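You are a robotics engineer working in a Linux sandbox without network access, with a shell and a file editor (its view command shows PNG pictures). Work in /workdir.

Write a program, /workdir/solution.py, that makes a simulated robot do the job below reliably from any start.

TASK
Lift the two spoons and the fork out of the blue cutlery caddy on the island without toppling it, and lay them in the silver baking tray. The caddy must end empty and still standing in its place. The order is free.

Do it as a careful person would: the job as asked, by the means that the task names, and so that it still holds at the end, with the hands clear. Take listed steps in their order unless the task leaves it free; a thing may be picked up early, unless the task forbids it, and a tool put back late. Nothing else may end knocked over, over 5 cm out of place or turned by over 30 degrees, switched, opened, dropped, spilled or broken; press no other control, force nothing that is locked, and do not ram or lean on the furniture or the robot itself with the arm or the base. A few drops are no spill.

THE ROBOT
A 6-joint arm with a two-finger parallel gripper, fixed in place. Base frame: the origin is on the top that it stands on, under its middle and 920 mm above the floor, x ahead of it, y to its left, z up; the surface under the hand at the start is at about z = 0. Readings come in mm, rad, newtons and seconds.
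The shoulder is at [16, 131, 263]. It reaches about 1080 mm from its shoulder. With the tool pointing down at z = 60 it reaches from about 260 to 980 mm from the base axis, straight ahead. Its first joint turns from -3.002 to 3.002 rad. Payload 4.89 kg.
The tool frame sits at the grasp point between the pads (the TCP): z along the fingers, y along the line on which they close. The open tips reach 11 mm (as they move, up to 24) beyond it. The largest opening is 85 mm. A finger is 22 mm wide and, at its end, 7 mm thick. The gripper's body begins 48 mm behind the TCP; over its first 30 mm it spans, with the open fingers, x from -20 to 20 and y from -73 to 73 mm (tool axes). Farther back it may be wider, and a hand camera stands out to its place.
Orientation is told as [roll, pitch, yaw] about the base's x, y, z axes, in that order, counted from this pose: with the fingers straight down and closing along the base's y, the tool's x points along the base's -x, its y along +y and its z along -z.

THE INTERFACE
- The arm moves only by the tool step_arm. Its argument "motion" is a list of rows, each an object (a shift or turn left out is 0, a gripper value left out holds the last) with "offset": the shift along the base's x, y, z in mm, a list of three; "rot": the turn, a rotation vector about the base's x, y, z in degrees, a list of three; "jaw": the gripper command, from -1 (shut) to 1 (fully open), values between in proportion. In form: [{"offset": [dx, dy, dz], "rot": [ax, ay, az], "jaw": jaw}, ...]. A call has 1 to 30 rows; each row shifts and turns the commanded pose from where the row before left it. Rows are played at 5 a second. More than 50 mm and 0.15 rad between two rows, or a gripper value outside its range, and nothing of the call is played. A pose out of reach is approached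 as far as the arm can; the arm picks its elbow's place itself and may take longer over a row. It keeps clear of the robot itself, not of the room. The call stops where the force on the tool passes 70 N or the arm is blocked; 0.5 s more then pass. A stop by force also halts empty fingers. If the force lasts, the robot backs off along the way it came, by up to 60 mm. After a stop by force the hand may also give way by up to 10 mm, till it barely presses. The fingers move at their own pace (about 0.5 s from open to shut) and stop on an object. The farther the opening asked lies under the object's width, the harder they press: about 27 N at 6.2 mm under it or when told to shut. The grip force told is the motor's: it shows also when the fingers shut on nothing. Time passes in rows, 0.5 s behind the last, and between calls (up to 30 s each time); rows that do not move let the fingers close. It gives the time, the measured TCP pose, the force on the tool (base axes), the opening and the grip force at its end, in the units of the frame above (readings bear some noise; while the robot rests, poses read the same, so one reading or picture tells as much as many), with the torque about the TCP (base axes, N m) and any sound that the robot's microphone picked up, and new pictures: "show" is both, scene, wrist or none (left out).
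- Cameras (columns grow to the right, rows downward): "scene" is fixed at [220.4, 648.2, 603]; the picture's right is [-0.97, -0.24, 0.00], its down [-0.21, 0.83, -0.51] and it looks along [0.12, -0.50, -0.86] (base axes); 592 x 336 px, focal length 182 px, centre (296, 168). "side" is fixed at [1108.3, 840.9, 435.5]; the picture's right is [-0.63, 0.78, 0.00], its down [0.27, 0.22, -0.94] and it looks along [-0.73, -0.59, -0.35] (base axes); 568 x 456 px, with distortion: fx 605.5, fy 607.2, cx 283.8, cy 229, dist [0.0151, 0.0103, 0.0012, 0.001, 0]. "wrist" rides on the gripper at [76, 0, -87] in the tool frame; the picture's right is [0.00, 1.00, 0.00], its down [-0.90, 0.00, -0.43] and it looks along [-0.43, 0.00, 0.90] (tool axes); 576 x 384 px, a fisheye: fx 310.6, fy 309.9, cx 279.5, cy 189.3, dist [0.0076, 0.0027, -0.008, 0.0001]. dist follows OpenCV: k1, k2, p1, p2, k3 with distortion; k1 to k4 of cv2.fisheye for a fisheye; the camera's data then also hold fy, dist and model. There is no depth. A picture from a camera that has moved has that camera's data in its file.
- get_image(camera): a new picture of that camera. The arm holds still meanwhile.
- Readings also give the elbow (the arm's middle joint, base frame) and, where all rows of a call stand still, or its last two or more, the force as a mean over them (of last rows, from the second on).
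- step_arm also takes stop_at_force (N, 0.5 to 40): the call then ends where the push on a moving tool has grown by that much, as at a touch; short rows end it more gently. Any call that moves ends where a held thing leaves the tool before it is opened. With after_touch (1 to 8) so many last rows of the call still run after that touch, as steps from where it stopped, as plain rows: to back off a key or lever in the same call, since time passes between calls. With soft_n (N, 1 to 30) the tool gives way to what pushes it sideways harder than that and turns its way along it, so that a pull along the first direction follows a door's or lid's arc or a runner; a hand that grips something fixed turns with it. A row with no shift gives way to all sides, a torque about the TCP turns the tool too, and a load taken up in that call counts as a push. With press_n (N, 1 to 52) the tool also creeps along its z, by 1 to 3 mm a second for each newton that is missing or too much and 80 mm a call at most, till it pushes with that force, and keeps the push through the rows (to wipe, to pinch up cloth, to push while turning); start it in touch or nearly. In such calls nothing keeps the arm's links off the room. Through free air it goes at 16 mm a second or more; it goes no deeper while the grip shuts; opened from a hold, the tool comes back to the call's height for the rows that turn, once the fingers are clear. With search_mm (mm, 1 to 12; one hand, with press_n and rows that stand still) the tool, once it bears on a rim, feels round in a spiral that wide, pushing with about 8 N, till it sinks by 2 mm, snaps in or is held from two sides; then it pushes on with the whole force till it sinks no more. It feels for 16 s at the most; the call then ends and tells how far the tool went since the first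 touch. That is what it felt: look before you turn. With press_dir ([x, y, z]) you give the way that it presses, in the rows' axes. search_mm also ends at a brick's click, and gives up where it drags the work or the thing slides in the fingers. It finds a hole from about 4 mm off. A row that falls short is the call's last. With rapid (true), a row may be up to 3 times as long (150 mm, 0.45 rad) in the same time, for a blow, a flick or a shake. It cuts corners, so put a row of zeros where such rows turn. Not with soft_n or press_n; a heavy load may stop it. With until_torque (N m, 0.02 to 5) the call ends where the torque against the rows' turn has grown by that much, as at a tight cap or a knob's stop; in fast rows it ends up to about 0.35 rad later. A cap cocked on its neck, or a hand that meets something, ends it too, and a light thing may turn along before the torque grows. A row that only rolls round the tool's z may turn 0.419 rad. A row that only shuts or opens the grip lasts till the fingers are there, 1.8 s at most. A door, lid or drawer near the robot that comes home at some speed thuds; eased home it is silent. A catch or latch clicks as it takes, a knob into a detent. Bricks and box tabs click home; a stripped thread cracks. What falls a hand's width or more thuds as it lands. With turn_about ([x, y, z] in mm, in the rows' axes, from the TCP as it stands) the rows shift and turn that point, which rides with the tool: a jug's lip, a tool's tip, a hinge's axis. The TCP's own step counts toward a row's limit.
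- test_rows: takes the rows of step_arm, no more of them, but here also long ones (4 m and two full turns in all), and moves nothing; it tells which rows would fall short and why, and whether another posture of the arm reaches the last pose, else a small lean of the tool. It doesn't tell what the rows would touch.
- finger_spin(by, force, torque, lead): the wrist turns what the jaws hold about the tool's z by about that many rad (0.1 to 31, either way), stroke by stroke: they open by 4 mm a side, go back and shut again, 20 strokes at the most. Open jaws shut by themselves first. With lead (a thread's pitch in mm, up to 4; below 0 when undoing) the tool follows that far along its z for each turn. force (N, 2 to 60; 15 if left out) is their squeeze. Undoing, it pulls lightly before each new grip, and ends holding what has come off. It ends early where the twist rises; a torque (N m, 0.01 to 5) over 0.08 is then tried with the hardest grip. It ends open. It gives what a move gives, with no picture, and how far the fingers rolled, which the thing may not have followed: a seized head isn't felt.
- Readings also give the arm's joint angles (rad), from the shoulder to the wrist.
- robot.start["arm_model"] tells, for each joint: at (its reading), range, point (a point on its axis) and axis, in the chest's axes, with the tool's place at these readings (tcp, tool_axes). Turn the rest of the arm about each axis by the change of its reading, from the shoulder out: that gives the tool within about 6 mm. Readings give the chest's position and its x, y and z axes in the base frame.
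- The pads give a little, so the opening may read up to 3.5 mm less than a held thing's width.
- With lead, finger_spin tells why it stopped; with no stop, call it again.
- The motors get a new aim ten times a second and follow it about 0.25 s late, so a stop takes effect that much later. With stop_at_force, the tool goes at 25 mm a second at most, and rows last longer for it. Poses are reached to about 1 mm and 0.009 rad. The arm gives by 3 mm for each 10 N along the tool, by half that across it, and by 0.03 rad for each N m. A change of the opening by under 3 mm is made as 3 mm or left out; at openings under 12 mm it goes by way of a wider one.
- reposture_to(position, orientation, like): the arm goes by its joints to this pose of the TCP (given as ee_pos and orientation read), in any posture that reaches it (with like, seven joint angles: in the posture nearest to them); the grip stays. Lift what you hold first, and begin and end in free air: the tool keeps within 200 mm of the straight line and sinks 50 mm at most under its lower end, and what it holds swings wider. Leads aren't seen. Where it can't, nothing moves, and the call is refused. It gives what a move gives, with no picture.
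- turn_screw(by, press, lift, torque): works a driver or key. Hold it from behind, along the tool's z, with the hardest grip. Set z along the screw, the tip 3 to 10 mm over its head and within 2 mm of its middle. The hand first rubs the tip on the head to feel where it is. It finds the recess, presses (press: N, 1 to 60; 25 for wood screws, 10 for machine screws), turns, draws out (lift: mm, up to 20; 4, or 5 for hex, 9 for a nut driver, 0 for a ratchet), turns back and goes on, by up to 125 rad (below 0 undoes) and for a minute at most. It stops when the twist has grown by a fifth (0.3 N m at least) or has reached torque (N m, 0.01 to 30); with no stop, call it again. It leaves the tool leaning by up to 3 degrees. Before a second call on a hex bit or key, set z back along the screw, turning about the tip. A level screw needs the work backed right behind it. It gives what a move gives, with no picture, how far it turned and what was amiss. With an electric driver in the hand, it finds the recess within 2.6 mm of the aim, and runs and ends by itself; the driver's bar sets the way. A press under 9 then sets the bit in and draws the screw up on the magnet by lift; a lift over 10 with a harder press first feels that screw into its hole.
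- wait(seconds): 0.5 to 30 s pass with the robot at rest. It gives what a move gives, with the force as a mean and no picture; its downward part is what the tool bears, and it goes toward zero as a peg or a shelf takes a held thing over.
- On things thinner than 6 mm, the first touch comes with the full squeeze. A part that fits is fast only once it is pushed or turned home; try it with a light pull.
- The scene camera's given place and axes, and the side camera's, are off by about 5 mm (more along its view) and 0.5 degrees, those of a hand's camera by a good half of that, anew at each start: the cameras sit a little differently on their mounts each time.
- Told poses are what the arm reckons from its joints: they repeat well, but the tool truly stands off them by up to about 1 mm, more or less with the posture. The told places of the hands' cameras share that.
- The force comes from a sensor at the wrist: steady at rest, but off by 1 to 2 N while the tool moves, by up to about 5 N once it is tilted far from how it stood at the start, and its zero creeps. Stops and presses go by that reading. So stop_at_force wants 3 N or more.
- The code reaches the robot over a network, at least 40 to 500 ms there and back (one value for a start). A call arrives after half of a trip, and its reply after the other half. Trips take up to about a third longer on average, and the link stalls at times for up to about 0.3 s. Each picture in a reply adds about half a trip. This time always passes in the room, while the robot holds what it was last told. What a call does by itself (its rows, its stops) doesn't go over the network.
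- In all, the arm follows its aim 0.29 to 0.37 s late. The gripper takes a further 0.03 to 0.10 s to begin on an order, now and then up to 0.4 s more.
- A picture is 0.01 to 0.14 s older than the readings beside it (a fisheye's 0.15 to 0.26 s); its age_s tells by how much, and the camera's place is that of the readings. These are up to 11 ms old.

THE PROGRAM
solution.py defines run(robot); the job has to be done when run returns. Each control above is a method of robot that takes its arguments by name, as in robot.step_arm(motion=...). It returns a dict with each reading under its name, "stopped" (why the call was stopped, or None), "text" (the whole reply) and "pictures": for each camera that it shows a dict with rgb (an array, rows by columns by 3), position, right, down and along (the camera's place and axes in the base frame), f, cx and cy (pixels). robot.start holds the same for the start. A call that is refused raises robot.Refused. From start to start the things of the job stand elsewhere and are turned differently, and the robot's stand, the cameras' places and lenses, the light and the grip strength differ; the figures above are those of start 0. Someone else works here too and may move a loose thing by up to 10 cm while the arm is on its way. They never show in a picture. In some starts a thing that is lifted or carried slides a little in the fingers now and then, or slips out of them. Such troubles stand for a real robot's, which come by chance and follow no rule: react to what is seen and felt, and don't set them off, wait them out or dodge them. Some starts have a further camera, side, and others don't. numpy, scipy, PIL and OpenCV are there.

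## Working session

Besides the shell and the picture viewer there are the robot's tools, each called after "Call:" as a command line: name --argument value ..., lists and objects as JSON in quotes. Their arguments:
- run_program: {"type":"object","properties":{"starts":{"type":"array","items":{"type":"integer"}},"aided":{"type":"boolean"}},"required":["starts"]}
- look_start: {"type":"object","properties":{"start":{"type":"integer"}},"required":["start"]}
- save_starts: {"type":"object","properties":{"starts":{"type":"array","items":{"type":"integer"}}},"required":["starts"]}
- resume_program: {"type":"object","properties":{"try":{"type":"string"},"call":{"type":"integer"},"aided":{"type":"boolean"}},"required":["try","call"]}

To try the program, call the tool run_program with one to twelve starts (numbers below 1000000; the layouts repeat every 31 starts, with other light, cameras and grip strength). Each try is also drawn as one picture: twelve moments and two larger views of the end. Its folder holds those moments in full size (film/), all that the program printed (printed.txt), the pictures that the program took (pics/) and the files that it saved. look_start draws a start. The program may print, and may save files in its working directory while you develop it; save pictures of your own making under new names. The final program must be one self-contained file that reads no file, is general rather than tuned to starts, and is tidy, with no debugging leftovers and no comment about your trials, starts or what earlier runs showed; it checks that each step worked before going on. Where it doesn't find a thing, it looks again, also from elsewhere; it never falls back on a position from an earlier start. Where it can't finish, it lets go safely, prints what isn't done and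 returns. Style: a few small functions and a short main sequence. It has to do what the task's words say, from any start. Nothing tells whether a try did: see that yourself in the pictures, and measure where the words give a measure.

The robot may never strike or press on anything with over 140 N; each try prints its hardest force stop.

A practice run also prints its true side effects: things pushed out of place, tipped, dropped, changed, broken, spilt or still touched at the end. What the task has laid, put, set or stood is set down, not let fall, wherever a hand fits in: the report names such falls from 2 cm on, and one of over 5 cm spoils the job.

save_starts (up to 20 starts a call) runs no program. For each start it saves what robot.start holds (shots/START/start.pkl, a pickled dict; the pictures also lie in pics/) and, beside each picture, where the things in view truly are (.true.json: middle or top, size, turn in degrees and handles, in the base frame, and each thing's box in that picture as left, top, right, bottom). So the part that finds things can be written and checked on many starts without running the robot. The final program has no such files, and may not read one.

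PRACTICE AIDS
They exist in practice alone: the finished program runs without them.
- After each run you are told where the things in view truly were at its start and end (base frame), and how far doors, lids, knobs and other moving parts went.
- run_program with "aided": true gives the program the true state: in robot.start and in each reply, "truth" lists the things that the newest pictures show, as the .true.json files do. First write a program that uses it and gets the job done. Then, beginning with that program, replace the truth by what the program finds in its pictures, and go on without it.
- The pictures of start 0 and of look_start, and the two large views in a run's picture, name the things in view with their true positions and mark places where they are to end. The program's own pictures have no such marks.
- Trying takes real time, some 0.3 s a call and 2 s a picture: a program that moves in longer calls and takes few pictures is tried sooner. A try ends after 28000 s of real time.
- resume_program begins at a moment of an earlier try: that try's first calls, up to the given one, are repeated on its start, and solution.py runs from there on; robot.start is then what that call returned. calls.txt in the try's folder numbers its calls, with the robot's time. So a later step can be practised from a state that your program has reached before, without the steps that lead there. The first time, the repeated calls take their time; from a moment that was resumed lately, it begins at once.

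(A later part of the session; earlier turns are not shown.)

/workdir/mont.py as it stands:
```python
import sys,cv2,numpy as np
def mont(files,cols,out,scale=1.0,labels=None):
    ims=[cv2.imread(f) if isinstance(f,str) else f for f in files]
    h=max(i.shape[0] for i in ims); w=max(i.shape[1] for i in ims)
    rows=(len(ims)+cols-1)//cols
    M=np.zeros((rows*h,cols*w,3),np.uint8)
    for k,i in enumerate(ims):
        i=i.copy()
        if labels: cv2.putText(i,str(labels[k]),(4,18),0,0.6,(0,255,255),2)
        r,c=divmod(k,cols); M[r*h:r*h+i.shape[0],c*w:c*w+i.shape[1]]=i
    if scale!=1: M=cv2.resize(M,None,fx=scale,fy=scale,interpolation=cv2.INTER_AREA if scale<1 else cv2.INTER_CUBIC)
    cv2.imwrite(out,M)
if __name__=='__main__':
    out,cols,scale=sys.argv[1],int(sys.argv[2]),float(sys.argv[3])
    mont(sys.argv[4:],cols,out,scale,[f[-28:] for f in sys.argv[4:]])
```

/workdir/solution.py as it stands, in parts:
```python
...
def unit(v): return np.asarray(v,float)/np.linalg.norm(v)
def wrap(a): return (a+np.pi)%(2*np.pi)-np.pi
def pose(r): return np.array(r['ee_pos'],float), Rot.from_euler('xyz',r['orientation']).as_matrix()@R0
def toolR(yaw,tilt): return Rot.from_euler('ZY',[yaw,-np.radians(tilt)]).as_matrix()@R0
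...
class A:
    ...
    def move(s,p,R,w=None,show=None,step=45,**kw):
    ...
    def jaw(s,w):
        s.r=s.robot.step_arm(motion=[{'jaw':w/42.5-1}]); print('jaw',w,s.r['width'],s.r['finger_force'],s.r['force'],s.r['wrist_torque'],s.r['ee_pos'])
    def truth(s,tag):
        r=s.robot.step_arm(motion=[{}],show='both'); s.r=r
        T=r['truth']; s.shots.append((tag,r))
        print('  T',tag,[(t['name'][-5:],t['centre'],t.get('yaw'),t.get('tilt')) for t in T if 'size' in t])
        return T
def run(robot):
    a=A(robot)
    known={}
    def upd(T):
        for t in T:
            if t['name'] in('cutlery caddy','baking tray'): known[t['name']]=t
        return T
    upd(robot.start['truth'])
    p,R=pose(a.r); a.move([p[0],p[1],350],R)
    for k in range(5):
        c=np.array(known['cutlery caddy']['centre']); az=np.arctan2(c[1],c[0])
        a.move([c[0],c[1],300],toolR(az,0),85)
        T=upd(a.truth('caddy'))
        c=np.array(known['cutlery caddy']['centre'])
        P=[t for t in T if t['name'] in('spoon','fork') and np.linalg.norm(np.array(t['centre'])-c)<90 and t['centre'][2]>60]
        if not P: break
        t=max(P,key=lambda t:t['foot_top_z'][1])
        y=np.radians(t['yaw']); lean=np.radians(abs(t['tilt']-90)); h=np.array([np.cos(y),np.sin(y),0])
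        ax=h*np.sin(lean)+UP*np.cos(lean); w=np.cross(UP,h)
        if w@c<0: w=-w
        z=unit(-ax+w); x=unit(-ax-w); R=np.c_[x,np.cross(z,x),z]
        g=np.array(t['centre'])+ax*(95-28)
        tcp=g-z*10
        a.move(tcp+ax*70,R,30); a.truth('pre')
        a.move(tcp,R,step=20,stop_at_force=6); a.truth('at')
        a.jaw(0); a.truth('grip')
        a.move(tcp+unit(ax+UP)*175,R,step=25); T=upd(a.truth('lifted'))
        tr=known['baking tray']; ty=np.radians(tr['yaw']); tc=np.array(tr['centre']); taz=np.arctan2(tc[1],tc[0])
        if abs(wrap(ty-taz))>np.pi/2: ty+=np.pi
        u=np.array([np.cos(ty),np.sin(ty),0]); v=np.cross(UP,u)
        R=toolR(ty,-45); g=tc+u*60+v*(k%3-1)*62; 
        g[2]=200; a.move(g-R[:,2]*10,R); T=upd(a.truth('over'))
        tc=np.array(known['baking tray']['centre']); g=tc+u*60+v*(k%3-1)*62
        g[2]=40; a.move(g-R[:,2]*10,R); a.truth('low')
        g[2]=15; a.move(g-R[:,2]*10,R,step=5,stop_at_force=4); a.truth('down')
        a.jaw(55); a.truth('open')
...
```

```bash
cd /workdir; grep -E '^(move|jaw|  T)' runs/004_start0/printed.txt | cut -c1-260; python3 - <<'E'
import pickle,cv2,numpy as np
from mont import mont
S=pickle.load(open('runs/004_start0/shots.pkl','rb'))
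print(S[0][1].keys(), S[0][1]['pictures'].keys())
S=[s for s in S if s[0] not in('pre','low')]
ims=[cv2.cvtColor(s[1]['pictures']['wrist']['rgb'],cv2.COLOR_RGB2BGR) for s in S[:24]]
mont(ims,4,'v/a.png',.8,[s[0] for s in S])
E
```

```text
move [459. 276. 350.] err [0.  0.1 0.6] 0.0 None 1.1 [0.325, -0.033, 0.0, 1.848, 1.817, 1.571, 0.325] [0.2, 0.0, 0.3] [0.0, 0.04, -0.01] 85.3 0.0 []
move [677. 305. 300.] err [ 0.5  0.1 -0.9] 0.44 None 3.1 [0.265, 0.483, 0.0, 1.337, 1.815, 1.574, -0.159] [0.2, -0.1, 0.3] [0.03, 0.0, 0.0] 85.3 0.1 []
  T caddy [('spoon', [646.0, 352.0, 101.0], 93.0, 94), (' tray', [360.0, 466.0, 9.0], -6.0, 0), ('spoon', [650.0, 291.0, 93.0], 93.0, 113), ('fork', [708.0, 260.0, 100.0], -88.0, 83), ('caddy', [677.0, 305.0, 74.0], -177.0, 0)]
move [638. 362. 245.] err [ 0.1  0.  -0.4] 0.27 None 6.6 [0.482, 0.475, 0.0, 1.943, 3.145, 1.916, 0.267] [0.6, -0.6, 0.9] [0.05, 0.11, 0.03] 29.9 0.1 []
  T pre [('spoon', [646.0, 352.0, 101.0], 93.0, 94), (' tray', [360.0, 466.0, 9.0], -6.0, 0), ('spoon', [650.0, 291.0, 93.0], 93.0, 113), ('fork', [708.0, 260.0, 100.0], -88.0, 83), ('caddy', [677.0, 305.0, 74.0], -177.0, 0)]
move [639. 357. 175.] err [ 0.2  1.4 19.5] 0.3 stopped in row 4: the force on the tool changed by as much as was asked; the commanded pose now lies on the row's line, as far along as the tool got 10.7 [0.476, 0.571, 0.0, 1.967, 3.267, 1.915, 0.262] [0.3, -1.5,
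  T at [('spoon', [646.0, 352.0, 101.0], 93.0, 94), (' tray', [360.0, 466.0, 9.0], -6.0, 0), ('spoon', [650.0, 291.0, 93.0], 93.0, 113), ('fork', [708.0, 260.0, 100.0], -88.0, 83), ('caddy', [677.0, 305.0, 74.0], -177.0, 0), ('mug', [357.0, 68.0, 49.0], 135.0,
jaw 0 7.5 27.1 [0.6, -1.2, 1.7] [0.02, 0.1, 0.07] [638.9, 358.2, 194.6]
  T grip [('spoon', [646.0, 353.0, 101.0], 92.0, 93), (' tray', [360.0, 466.0, 9.0], -6.0, 0), ('spoon', [650.0, 291.0, 93.0], 93.0, 113), ('fork', [708.0, 260.0, 100.0], -88.0, 82), ('caddy', [677.0, 305.0, 74.0], -177.0, 0), ('mug', [357.0, 68.0, 49.0], 135.
move [638. 363. 350.] err [-0.3 -0.3  0.2] 0.22 None 16.0 [0.483, 0.302, 0.0, 1.845, 2.868, 1.916, 0.271] [0.9, -1.2, 0.6] [0.12, 0.16, 0.08] 7.5 26.9 []
  T lifted [('spoon', [645.0, 358.0, 256.0], 83.0, 93), (' tray', [360.0, 466.0, 9.0], -6.0, 0), ('spoon', [650.0, 291.0, 93.0], 93.0, 113), ('fork', [708.0, 260.0, 100.0], -88.0, 82), ('caddy', [677.0, 305.0, 74.0], -177.0, 0)]
move [420. 397. 207.] err [-0.9  0.8  0.6] 0.45 None 20.3 [0.417, 0.536, 0.0, 1.524, 1.344, 1.213, 0.393] [0.7, -0.9, -1.3] [0.09, 0.18, -0.07] 7.5 26.8 []
  T over [('spoon', [326.0, 410.0, 201.0], -8.0, 91), (' tray', [360.0, 466.0, 9.0], -6.0, 0), ('spoon', [650.0, 291.0, 93.0], 93.0, 113), ('fork', [708.0, 260.0, 100.0], -88.0, 82), ('caddy', [677.0, 305.0, 74.0], -177.0, 0), ('mug', [357.0, 68.0, 49.0], 135.
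move [420. 397.  47.] err [ 0.6  0.3 -1.4] 0.13 None 22.9 [0.414, 0.768, 0.0, 1.621, 1.676, 1.211, 0.382] [0.4, 0.0, -1.3] [0.0, 0.15, 0.02] 7.5 26.6 []
  T low [('spoon', [328.0, 409.0, 39.0], -8.0, 90), (' tray', [360.0, 466.0, 9.0], -6.0, 0), ('spoon', [650.0, 291.0, 93.0], 93.0, 113), ('fork', [708.0, 260.0, 100.0], -88.0, 82), ('caddy', [677.0, 305.0, 74.0], -177.0, 0), ('mug', [357.0, 68.0, 49.0], 135.0,
move [420. 397.  22.] err [-0.3 -0.7  8.2] 0.15 stopped in row 5: the force on the tool changed by as much as was asked; the commanded pose now lies on the row's line, as far along as the tool got 25.5 [0.412, 0.792, 0.0, 1.627, 1.707, 1.213, 0.382] [1.2, -0.5
  T down [('spoon', [328.0, 409.0, 30.0], -8.0, 90), (' tray', [360.0, 466.0, 9.0], -6.0, 0), ('spoon', [650.0, 291.0, 93.0], 93.0, 113), ('fork', [708.0, 260.0, 100.0], -88.0, 82), ('caddy', [677.0, 305.0, 74.0], -177.0, 0), ('mug', [357.0, 68.0, 49.0], 135.0
jaw 55 55.1 0.1 [1.1, -0.6, -1.2] [0.07, 0.27, -0.05] [420.0, 396.6, 30.8]
  T open [('spoon', [324.0, 399.0, 8.0], -8.0, 0), (' tray', [360.0, 466.0, 9.0], -6.0, 0), ('spoon', [650.0, 291.0, 93.0], 93.0, 113), ('fork', [708.0, 260.0, 100.0], -88.0, 82), ('caddy', [677.0, 305.0, 74.0], -177.0, 0), ('mug', [357.0, 68.0, 49.0], 135.0, 
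move [420. 397. 187.] err [ 0.6 -0.1  0.3] 0.26 None 30.4 [0.414, 0.557, 0.0, 1.548, 1.395, 1.213, 0.384] [0.4, -1.0, -1.5] [0.11, 0.24, -0.1] 55.1 0.0 []
  T away [('spoon', [324.0, 399.0, 8.0], -8.0, 0), (' tray', [360.0, 466.0, 9.0], -6.0, 0), ('spoon', [650.0, 291.0, 93.0], 93.0, 113), ('fork', [708.0, 260.0, 100.0], -88.0, 82), ('caddy', [677.0, 305.0, 74.0], -177.0, 0), ('mug', [357.0, 68.0, 49.0], 135.0, 
move [677. 305. 300.] err [-0.3  0.7  0.1] 0.31 None 34.1 [0.265, 0.478, 0.0, 1.347, 1.826, 1.573, -0.162] [-0.2, 0.1, 0.1] [0.0, -0.02, -0.01] 85.3 0.1 []
  T caddy [('spoon', [324.0, 399.0, 8.0], -8.0, 0), (' tray', [360.0, 466.0, 9.0], -6.0, 0), ('spoon', [650.0, 291.0, 93.0], 93.0, 113), ('fork', [708.0, 260.0, 100.0], -88.0, 82), ('caddy', [677.0, 305.0, 74.0], -177.0, 0)]
move [702. 240. 243.] err [0.7 0.6 0.2] 0.45 None 37.6 [0.155, 0.445, 0.0, 2.018, 3.255, 1.552, 0.188] [1.6, -1.0, 0.7] [0.07, 0.21, 0.09] 29.6 0.1 []
  T pre [('spoon', [324.0, 399.0, 8.0], -8.0, 0), (' tray', [360.0, 466.0, 9.0], -6.0, 0), ('spoon', [650.0, 291.0, 93.0], 93.0, 113), ('fork', [708.0, 260.0, 100.0], -88.0, 82), ('caddy', [677.0, 305.0, 74.0], -177.0, 0), ('mug', [357.0, 68.0, 49.0], 135.0, 0
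move [701. 249. 173.] err [-1.  -0.6  0.2] 0.25 None 42.2 [0.175, 0.599, 0.0, 2.032, 3.421, 1.573, 0.195] [1.7, -1.2, 0.8] [0.12, 0.23, 0.13] 29.6 0.0 []
  T at [('spoon', [324.0, 399.0, 8.0], -8.0, 0), (' tray', [360.0, 466.0, 9.0], -6.0, 0), ('spoon', [650.0, 291.0, 93.0], 93.0, 113), ('fork', [708.0, 260.0, 100.0], -88.0, 82), ('caddy', [677.0, 305.0, 74.0], -177.0, 0), ('mug', [357.0, 68.0, 49.0], 135.0, 0)
jaw 0 2.9 21.7 [1.9, -0.5, 0.7] [0.1, 0.26, 0.11] [700.3, 249.0, 173.7]
  T grip [('spoon', [324.0, 399.0, 8.0], -8.0, 0), (' tray', [360.0, 466.0, 9.0], -6.0, 0), ('spoon', [650.0, 290.0, 93.0], 93.0, 113), ('fork', [708.0, 260.0, 100.0], -88.0, 82), ('caddy', [677.0, 305.0, 74.0], -177.0, 0), ('mug', [357.0, 68.0, 49.0], 135.0, 
move [702. 237. 348.] err [ 0.2 -0.6 -0.2] 0.49 None 47.6 [0.154, 0.258, 0.0, 1.93, 2.981, 1.564, 0.187] [1.3, -1.1, 0.0] [0.08, 0.15, 0.09] 2.9 22.5 []
  T lifted [('spoon', [324.0, 399.0, 8.0], -8.0, 0), (' tray', [360.0, 466.0, 9.0], -6.0, 0), ('spoon', [650.0, 290.0, 93.0], 93.0, 113), ('fork', [710.0, 247.0, 274.0], -89.0, 82), ('caddy', [677.0, 305.0, 74.0], -177.0, 0)]
move [427. 459. 207.] err [0.7 0.2 0.5] 0.2 None 51.8 [0.492, 0.627, 0.0, 1.379, 1.318, 1.159, 0.449] [0.8, -0.4, -1.6] [0.06, 0.21, -0.05] 2.9 22.6 []
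  T over [('spoon', [324.0, 399.0, 8.0], -8.0, 0), (' tray', [360.0, 466.0, 9.0], -6.0, 0), ('spoon', [650.0, 290.0, 93.0], 93.0, 113), ('fork', [354.0, 467.0, 199.0], -6.0, 90), ('caddy', [677.0, 305.0, 74.0], -177.0, 0), ('mug', [357.0, 68.0, 49.0], 135.0, 0
move [427. 459.  47.] err [-0.1  0.1 -0.2] 0.2 None 54.3 [0.494, 0.84, 0.0, 1.477, 1.623, 1.159, 0.447] [0.9, -0.7, -1.6] [0.09, 0.22, -0.05] 2.9 22.1 []
  T low [('spoon', [324.0, 399.0, 8.0], -8.0, 0), (' tray', [360.0, 466.0, 9.0], -6.0, 0), ('spoon', [650.0, 290.0, 93.0], 93.0, 113), ('fork', [353.0, 467.0, 39.0], -6.0, 90), ('caddy', [677.0, 305.0, 74.0], -177.0, 0), ('mug', [357.0, 68.0, 49.0], 135.0, 0)]
move [427. 459.  22.] err [0.1 0.3 6.6] 0.2 stopped in row 6: the force on the tool changed by as much as was asked; the commanded pose now lies on the row's line, as far along as the tool got 57.2 [0.494, 0.869, 0.0, 1.477, 1.655, 1.159, 0.447] [0.5, 0.1, 0.2
  T down [('spoon', [324.0, 399.0, 8.0], -8.0, 0), (' tray', [360.0, 466.0, 9.0], -6.0, 0), ('spoon', [650.0, 290.0, 93.0], 93.0, 113), ('fork', [353.0, 467.0, 20.0], -6.0, 90), ('caddy', [677.0, 305.0, 74.0], -177.0, 0), ('mug', [357.0, 68.0, 49.0], 135.0, 0)
jaw 55 54.8 0.0 [1.0, -0.5, -0.7] [0.07, 0.22, -0.04] [426.8, 459.3, 28.7]
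  T open [('spoon', [324.0, 399.0, 8.0], -8.0, 0), (' tray', [360.0, 466.0, 9.0], -6.0, 0), ('spoon', [650.0, 290.0, 93.0], 93.0, 113), ('fork', [353.0, 467.0, 15.0], -6.0, 90), ('caddy', [677.0, 305.0, 74.0], -177.0, 0), ('mug', [357.0, 68.0, 49.0], 135.0, 0)
move [427. 459. 187.] err [-0.1 -0.4  0. ] 0.28 None 62.1 [0.494, 0.646, 0.0, 1.401, 1.36, 1.164, 0.454] [0.4, -0.5, -1.1] [0.05, 0.2, -0.05] 54.8 0.1 []
  T away [('spoon', [324.0, 399.0, 8.0], -8.0, 0), (' tray', [360.0, 466.0, 9.0], -6.0, 0), ('spoon', [650.0, 290.0, 93.0], 93.0, 113), ('fork', [353.0, 467.0, 15.0], -6.0, 90), ('caddy', [677.0, 305.0, 74.0], -177.0, 0), ('mug', [357.0, 68.0, 49.0], 135.0, 0)
move [677. 305. 300.] err [-0.6 -1.1  0.3] 0.57 None 66.0 [0.262, 0.476, 0.0, 1.347, 1.822, 1.571, -0.169] [-0.3, -0.2, 0.0] [0.05, -0.04, -0.01] 84.7 0.0 []
  T caddy [('spoon', [324.0, 399.0, 8.0], -8.0, 0), (' tray', [360.0, 466.0, 9.0], -6.0, 0), ('spoon', [650.0, 290.0, 93.0], 93.0, 113), ('fork', [353.0, 467.0, 15.0], -6.0, 90), ('caddy', [677.0, 305.0, 74.0], -177.0, 0)]
move [640. 346. 226.] err [ 0.3  1.1 -0.3] 0.09 None 69.4 [0.548, 0.56, 0.0, 1.885, 3.093, 2.189, 0.113] [-0.2, -0.4, 1.1] [0.07, 0.09, 0.02] 29.9 0.0 []
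  T pre [('spoon', [324.0, 399.0, 8.0], -8.0, 0), (' tray', [360.0, 466.0, 9.0], -6.0, 0), ('spoon', [650.0, 290.0, 93.0], 93.0, 113), ('fork', [353.0, 467.0, 15.0], -6.0, 90), ('caddy', [677.0, 305.0, 74.0], -177.0, 0), ('mug', [357.0, 68.0, 49.0], 135.0, 0)]
move [641. 319. 161.] err [-0.   0.1  0.9] 0.07 None 73.9 [0.503, 0.668, 0.0, 1.95, 3.29, 2.161, 0.07] [0.1, -0.7, 0.8] [0.07, 0.07, 0.04] 29.9 0.0 []
  T at [('spoon', [324.0, 399.0, 8.0], -8.0, 0), (' tray', [360.0, 466.0, 9.0], -6.0, 0), ('spoon', [650.0, 290.0, 93.0], 93.0, 113), ('fork', [353.0, 467.0, 15.0], -6.0, 90), ('caddy', [677.0, 305.0, 74.0], -177.0, 0), ('mug', [357.0, 68.0, 49.0], 135.0, 0)]
jaw 0 8.1 27.2 [-0.2, 0.1, 0.5] [0.07, 0.01, 0.02] [641.3, 318.7, 162.0]
  T grip [('spoon', [324.0, 399.0, 8.0], -8.0, 0), (' tray', [360.0, 466.0, 9.0], -6.0, 0), ('spoon', [650.0, 290.0, 94.0], 93.0, 113), ('fork', [353.0, 467.0, 15.0], -6.0, 90), ('caddy', [678.0, 305.0, 74.0], -177.0, 0), ('mug', [357.0, 68.0, 49.0], 135.0, 0)
move [640. 353. 333.] err [-0.2 -0.1 -0.2] 0.06 None 79.2 [0.559, 0.389, 0.0, 1.798, 2.826, 2.196, 0.124] [-0.3, -1.2, 0.1] [0.12, -0.01, 0.12] 8.1 27.1 []
  T lifted [('spoon', [324.0, 399.0, 8.0], -8.0, 0), (' tray', [360.0, 466.0, 9.0], -6.0, 0), ('spoon', [648.0, 324.0, 264.0], 93.0, 113), ('fork', [353.0, 467.0, 15.0], -6.0, 90), ('caddy', [678.0, 305.0, 74.0], -177.0, 0)]
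move [433. 521. 207.] err [-0.3 -0.5 -0.4] 0.42 None 83.9 [0.562, 0.73, 0.0, 1.208, 1.267, 1.112, 0.508] [1.0, -0.5, -1.3] [0.06, 0.2, -0.04] 8.1 26.9 []
  T over [('spoon', [324.0, 399.0, 8.0], -8.0, 0), (' tray', [360.0, 466.0, 9.0], -6.0, 0), ('spoon', [359.0, 528.0, 200.0], -6.0, 91), ('fork', [353.0, 467.0, 15.0], -6.0, 90), ('caddy', [678.0, 305.0, 74.0], -177.0, 0)]
move [433. 521.  47.] err [-0.1  0.4 -0.4] 0.29 None 86.4 [0.565, 0.925, 0.0, 1.302, 1.56, 1.119, 0.513] [0.9, -0.5, -1.9] [0.06, 0.27, -0.04] 8.1 27.2 []
  T low [('spoon', [324.0, 399.0, 8.0], -8.0, 0), (' tray', [360.0, 466.0, 9.0], -6.0, 0), ('spoon', [359.0, 528.0, 40.0], -6.0, 91), ('fork', [353.0, 467.0, 15.0], -6.0, 90), ('caddy', [678.0, 305.0, 74.0], -177.0, 0)]
move [433. 521.  22.] err [ 0.6 -1.1  8.8] 0.22 stopped in row 5: the force on the tool changed by as much as was asked; the commanded pose now lies on the row's line, as far along as the tool got 89.1 [0.564, 0.949, 0.0, 1.304, 1.585, 1.119, 0.51] [1.1, -0.8,
  T down [('spoon', [324.0, 399.0, 8.0], -8.0, 0), (' tray', [360.0, 466.0, 9.0], -6.0, 0), ('spoon', [359.0, 527.0, 24.0], -6.0, 91), ('fork', [353.0, 467.0, 15.0], -6.0, 90), ('caddy', [678.0, 305.0, 74.0], -177.0, 0)]
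jaw 55 55.7 0.0 [1.0, -0.6, -1.6] [0.07, 0.31, -0.05] [433.1, 519.7, 30.6]
  T open [('spoon', [324.0, 399.0, 8.0], -8.0, 0), (' tray', [360.0, 466.0, 9.0], -6.0, 0), ('spoon', [358.0, 519.0, 8.0], -4.0, 0), ('fork', [353.0, 467.0, 15.0], -6.0, 90), ('caddy', [678.0, 305.0, 74.0], -177.0, 0)]
move [433. 521. 187.] err [ 0.1 -0.1  0.5] 0.41 None 93.9 [0.562, 0.745, 0.0, 1.232, 1.314, 1.112, 0.506] [0.7, -0.6, -1.2] [0.08, 0.26, -0.08] 55.7 0.0 []
  T away [('spoon', [324.0, 399.0, 8.0], -8.0, 0), (' tray', [360.0, 466.0, 9.0], -6.0, 0), ('spoon', [358.0, 519.0, 8.0], -4.0, 0), ('fork', [353.0, 467.0, 15.0], -6.0, 90), ('caddy', [678.0, 305.0, 74.0], -177.0, 0)]
move [678. 305. 300.] err [ 0.  -0.4  0.1] 0.21 None 97.7 [0.264, 0.48, 0.0, 1.344, 1.826, 1.574, -0.159] [0.2, 0.2, 0.4] [-0.02, 0.04, -0.01] 85.3 0.0 []
  T caddy [('spoon', [324.0, 399.0, 8.0], -8.0, 0), (' tray', [360.0, 466.0, 9.0], -6.0, 0), ('spoon', [358.0, 519.0, 8.0], -4.0, 0), ('fork', [353.0, 467.0, 15.0], -6.0, 90), ('caddy', [678.0, 305.0, 74.0], -177.0, 0)]
dict_keys(['stopped', 'text', 't', 'ee_pos', 'orientation', 'force', 'mean force', 'wrist_torque', 'width', 'finger_force', 'joint angles', 'elbow', "joints allow a turn about the tool's z of", 'chest position', 'chest axes', 'truth', 'pictures']) dict_keys(['scene', 'wrist'])
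```

View /workdir/v/a.png

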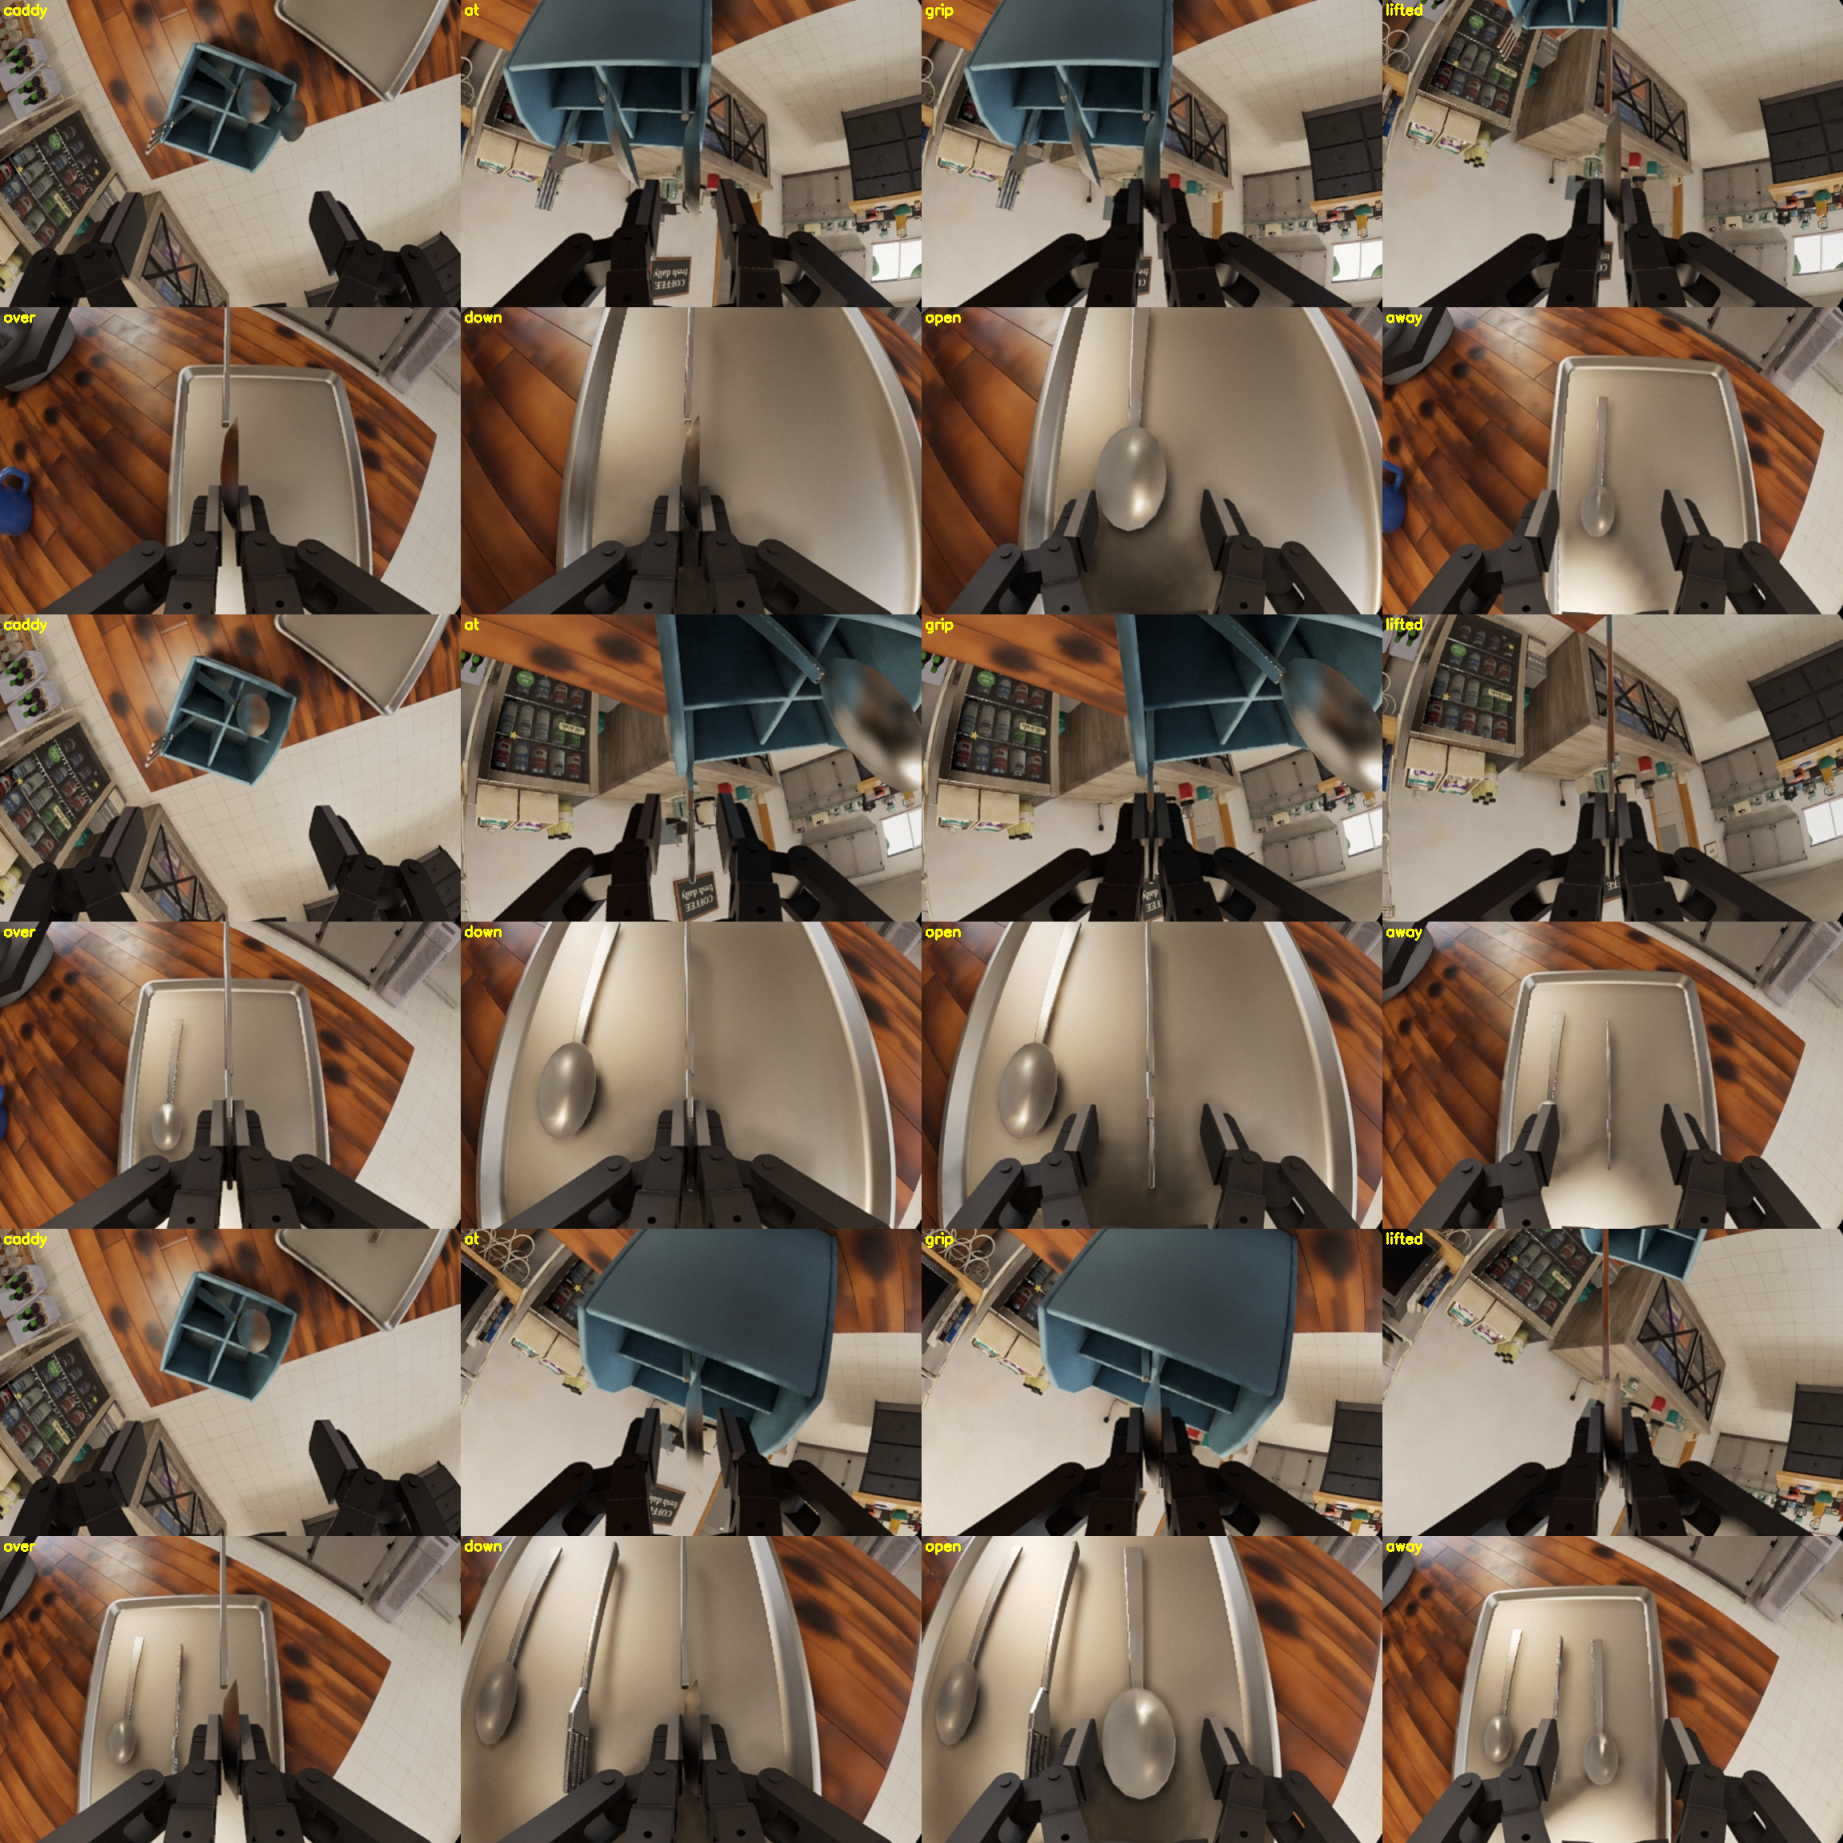

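View /workdir/runs/004_start0/film.png

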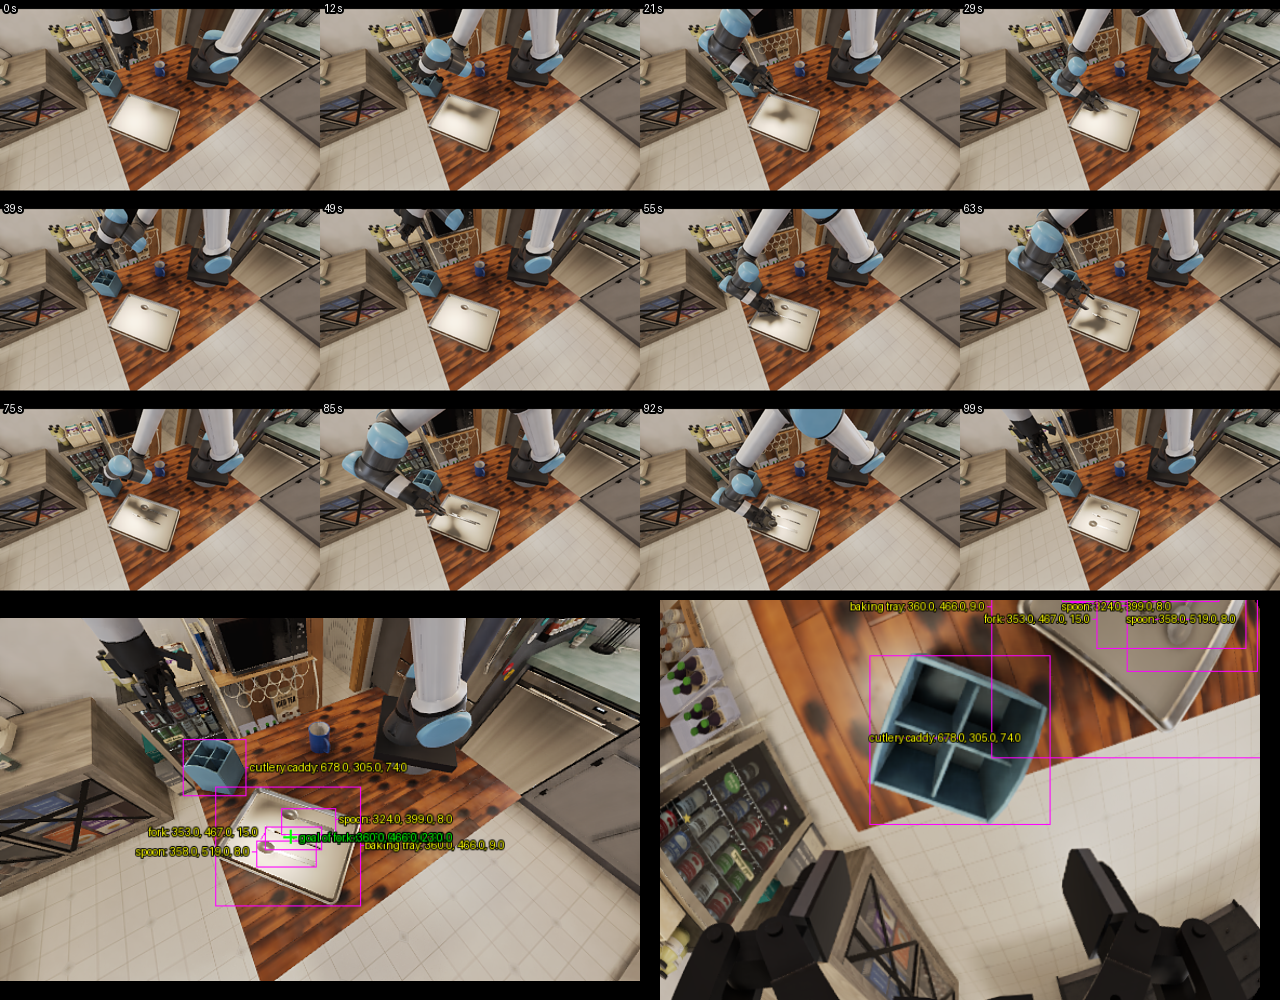

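```bash
cd /workdir; python3 - <<'E'
import pickle,cv2,numpy as np
from mont import mont
S=pickle.load(open('runs/004_start0/shots.pkl','rb'))
print([ (i,s[0]) for i,s in enumerate(S)])
def im(i,b): return cv2.resize(cv2.cvtColor(S[i][1]['pictures']['wrist']['rgb'],cv2.COLOR_RGB2BGR)[b[1]:b[3],b[0]:b[2]],None,fx=3,fy=3,interpolation=cv2.INTER_CUBIC)
g=lambda a:(255*(a/255.)**0.6).astype(np.uint8)
mont([g(im(2,(160,90,400,384))),g(im(7,(160,90,400,384))),im(28,(80,0,380,294))],3,'v/a.png',1)
E
```

```text
[(0, 'caddy'), (1, 'pre'), (2, 'at'), (3, 'grip'), (4, 'lifted'), (5, 'over'), (6, 'low'), (7, 'down'), (8, 'open'), (9, 'away'), (10, 'caddy'), (11, 'pre'), (12, 'at'), (13, 'grip'), (14, 'lifted'), (15, 'over'), (16, 'low'), (17, 'down'), (18, 'open'), (19, 'away'), (20, 'caddy'), (21, 'pre'), (22, 'at'), (23, 'grip'), (24, 'lifted'), (25, 'over'), (26, 'low'), (27, 'down'), (28, 'open'), (29, 'away'), (30, 'caddy')]
```

View /workdir/v/a.png

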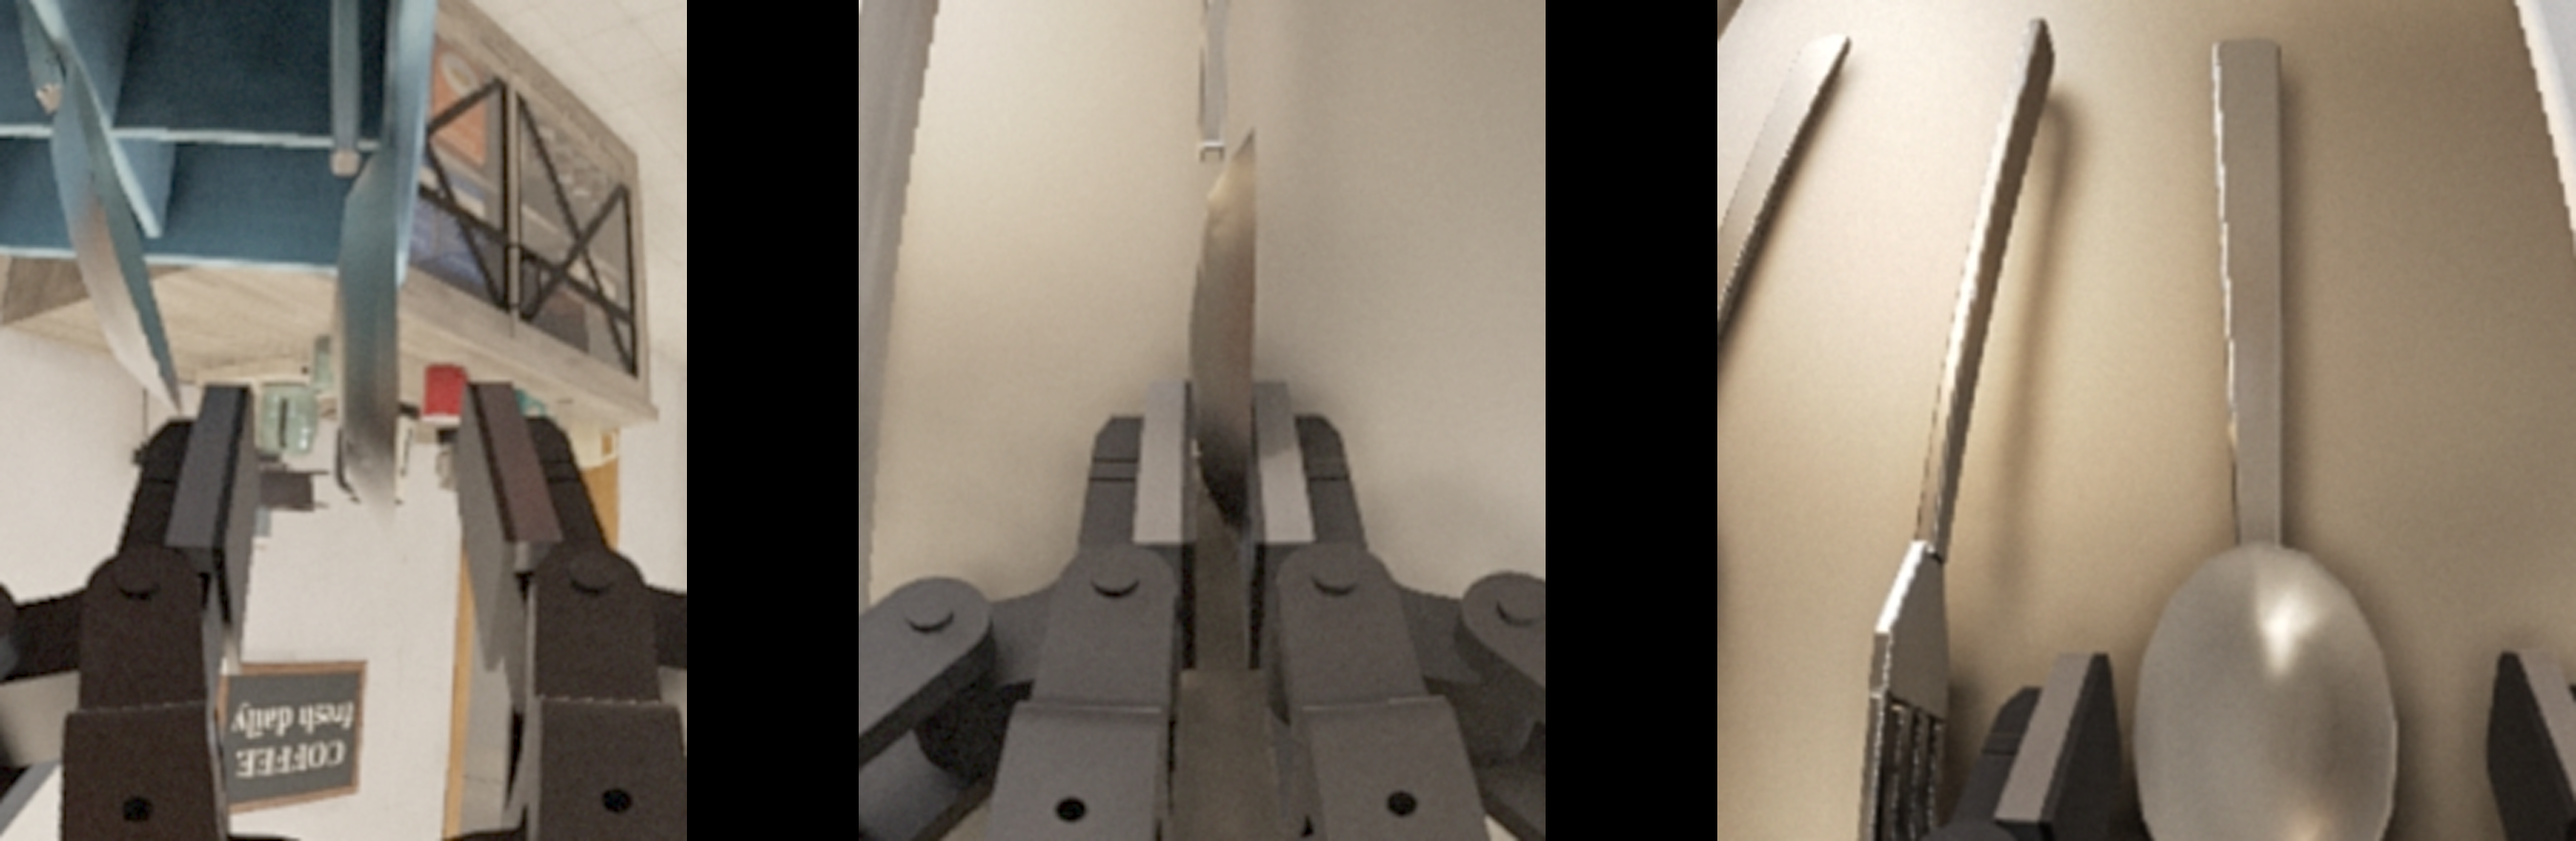

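```bash
cd /workdir; python3 - <<'E'
s=open('solution.py').read()
s=s[:s.index('    def truth(s,tag)')]+'''    def truth(s,tag):
        s.r=s.robot.step_arm(motion=[{}])
        r=s.robot.get_image(camera='wrist')
        T=r['truth']; s.shots.append((tag,{**s.r,**r}))
        print('  T',tag,[(t['name'][-5:],t['centre'],t.get('yaw'),t.get('tilt')) for t in T if 'size' in t])
        return T
def run(robot):
    a=A(robot)
    try: go(a,robot)
    finally: pickle.dump(a.shots,open('shots.pkl','wb'))
def go(a,robot):
    known={}
    def upd(T):
        for t in T:
            if t['name'] in('cutlery caddy','baking tray'): known[t['name']]=t
        return T
    upd(robot.start['truth'])
    p,R=pose(a.r); az0=np.arctan2(p[1],p[0]); a.move([p[0],p[1],400],R)
    for d in (0.7,0,-0.7):
        az=az0+d; a.move([450*np.cos(az),450*np.sin(az),500],toolR(az,0),85); upd(a.truth('survey'))
    for k in range(4):
        c=np.array(known['cutlery caddy']['centre']); az=np.arctan2(c[1],c[0])
        for d in ((-135,-75,-15,45,105,165) if k==0 else (100,0,-100)):
            a.move([c[0],c[1],270],toolR(az+np.radians(d),0),85)
            T=upd(a.truth('caddy%d'%k))
        c=np.array(known['cutlery caddy']['centre'])
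        P=[t for t in T if t['name'] in('spoon','fork') and np.linalg.norm(np.array(t['centre'])-c)<90 and t['centre'][2]>60]
        if not P: break
        t=max(P,key=lambda t:t['foot_top_z'][1])
        y=np.radians(t['yaw']); lean=np.radians(abs(t['tilt']-90)); h=np.array([np.cos(y),np.sin(y),0])
        ax=h*np.sin(lean)+UP*np.cos(lean); w=np.cross(UP,h)
        if w@c<0: w=-w
        z=unit(-ax+w); x=unit(-ax-w); R=np.c_[x,np.cross(z,x),z]
        g=np.array(t['centre'])+ax*(95-26)
        tcp=g-z*10
        a.move(tcp+ax*70,R,19); a.truth('pre')
        a.move(tcp,R,step=20,stop_at_force=4); a.truth('at')
        a.jaw(0)
        a.move(tcp+unit(ax+UP)*175,R,step=25); T=upd(a.truth('lifted'))
        tr=known['baking tray']; ty=np.radians(tr['yaw']); tc=np.array(tr['centre']); taz=np.arctan2(tc[1],tc[0])
        if abs(wrap(ty-taz))>np.pi/2: ty+=np.pi
        u=np.array([np.cos(ty),np.sin(ty),0]); v=np.cross(UP,u)
        R=Rot.from_rotvec(u*np.radians(20)).as_matrix()@toolR(ty,-38); g=tc+u*60+v*(k%3-1)*62; 
        g[2]=270; a.move(g-R[:,2]*10,R); T=upd(a.truth('over'))
        if a.r['width']<1.5: continue
        tc=np.array(known['baking tray']['centre']); g=tc+u*60+v*(k%3-1)*62
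        g[2]=50; a.move(g-R[:,2]*10,R); a.truth('low')
        g[2]=15; a.move(g-R[:,2]*10,R,step=5,stop_at_force=4); a.truth('down')
        p,_=pose(a.r); a.move(p+UP*3,R,24); a.truth('open')
        g[2]=200; a.move(g-R[:,2]*10,R); a.truth('away')
    tc=np.array(known['baking tray']['centre']); az=np.arctan2(tc[1],tc[0])
    for d in (-90,0,90):
        a.move([tc[0],tc[1],230],toolR(az+np.radians(d),0),85); a.truth('tray')
'''
open('solution.py','w').write(s)
E
```

```text
(no output)
```

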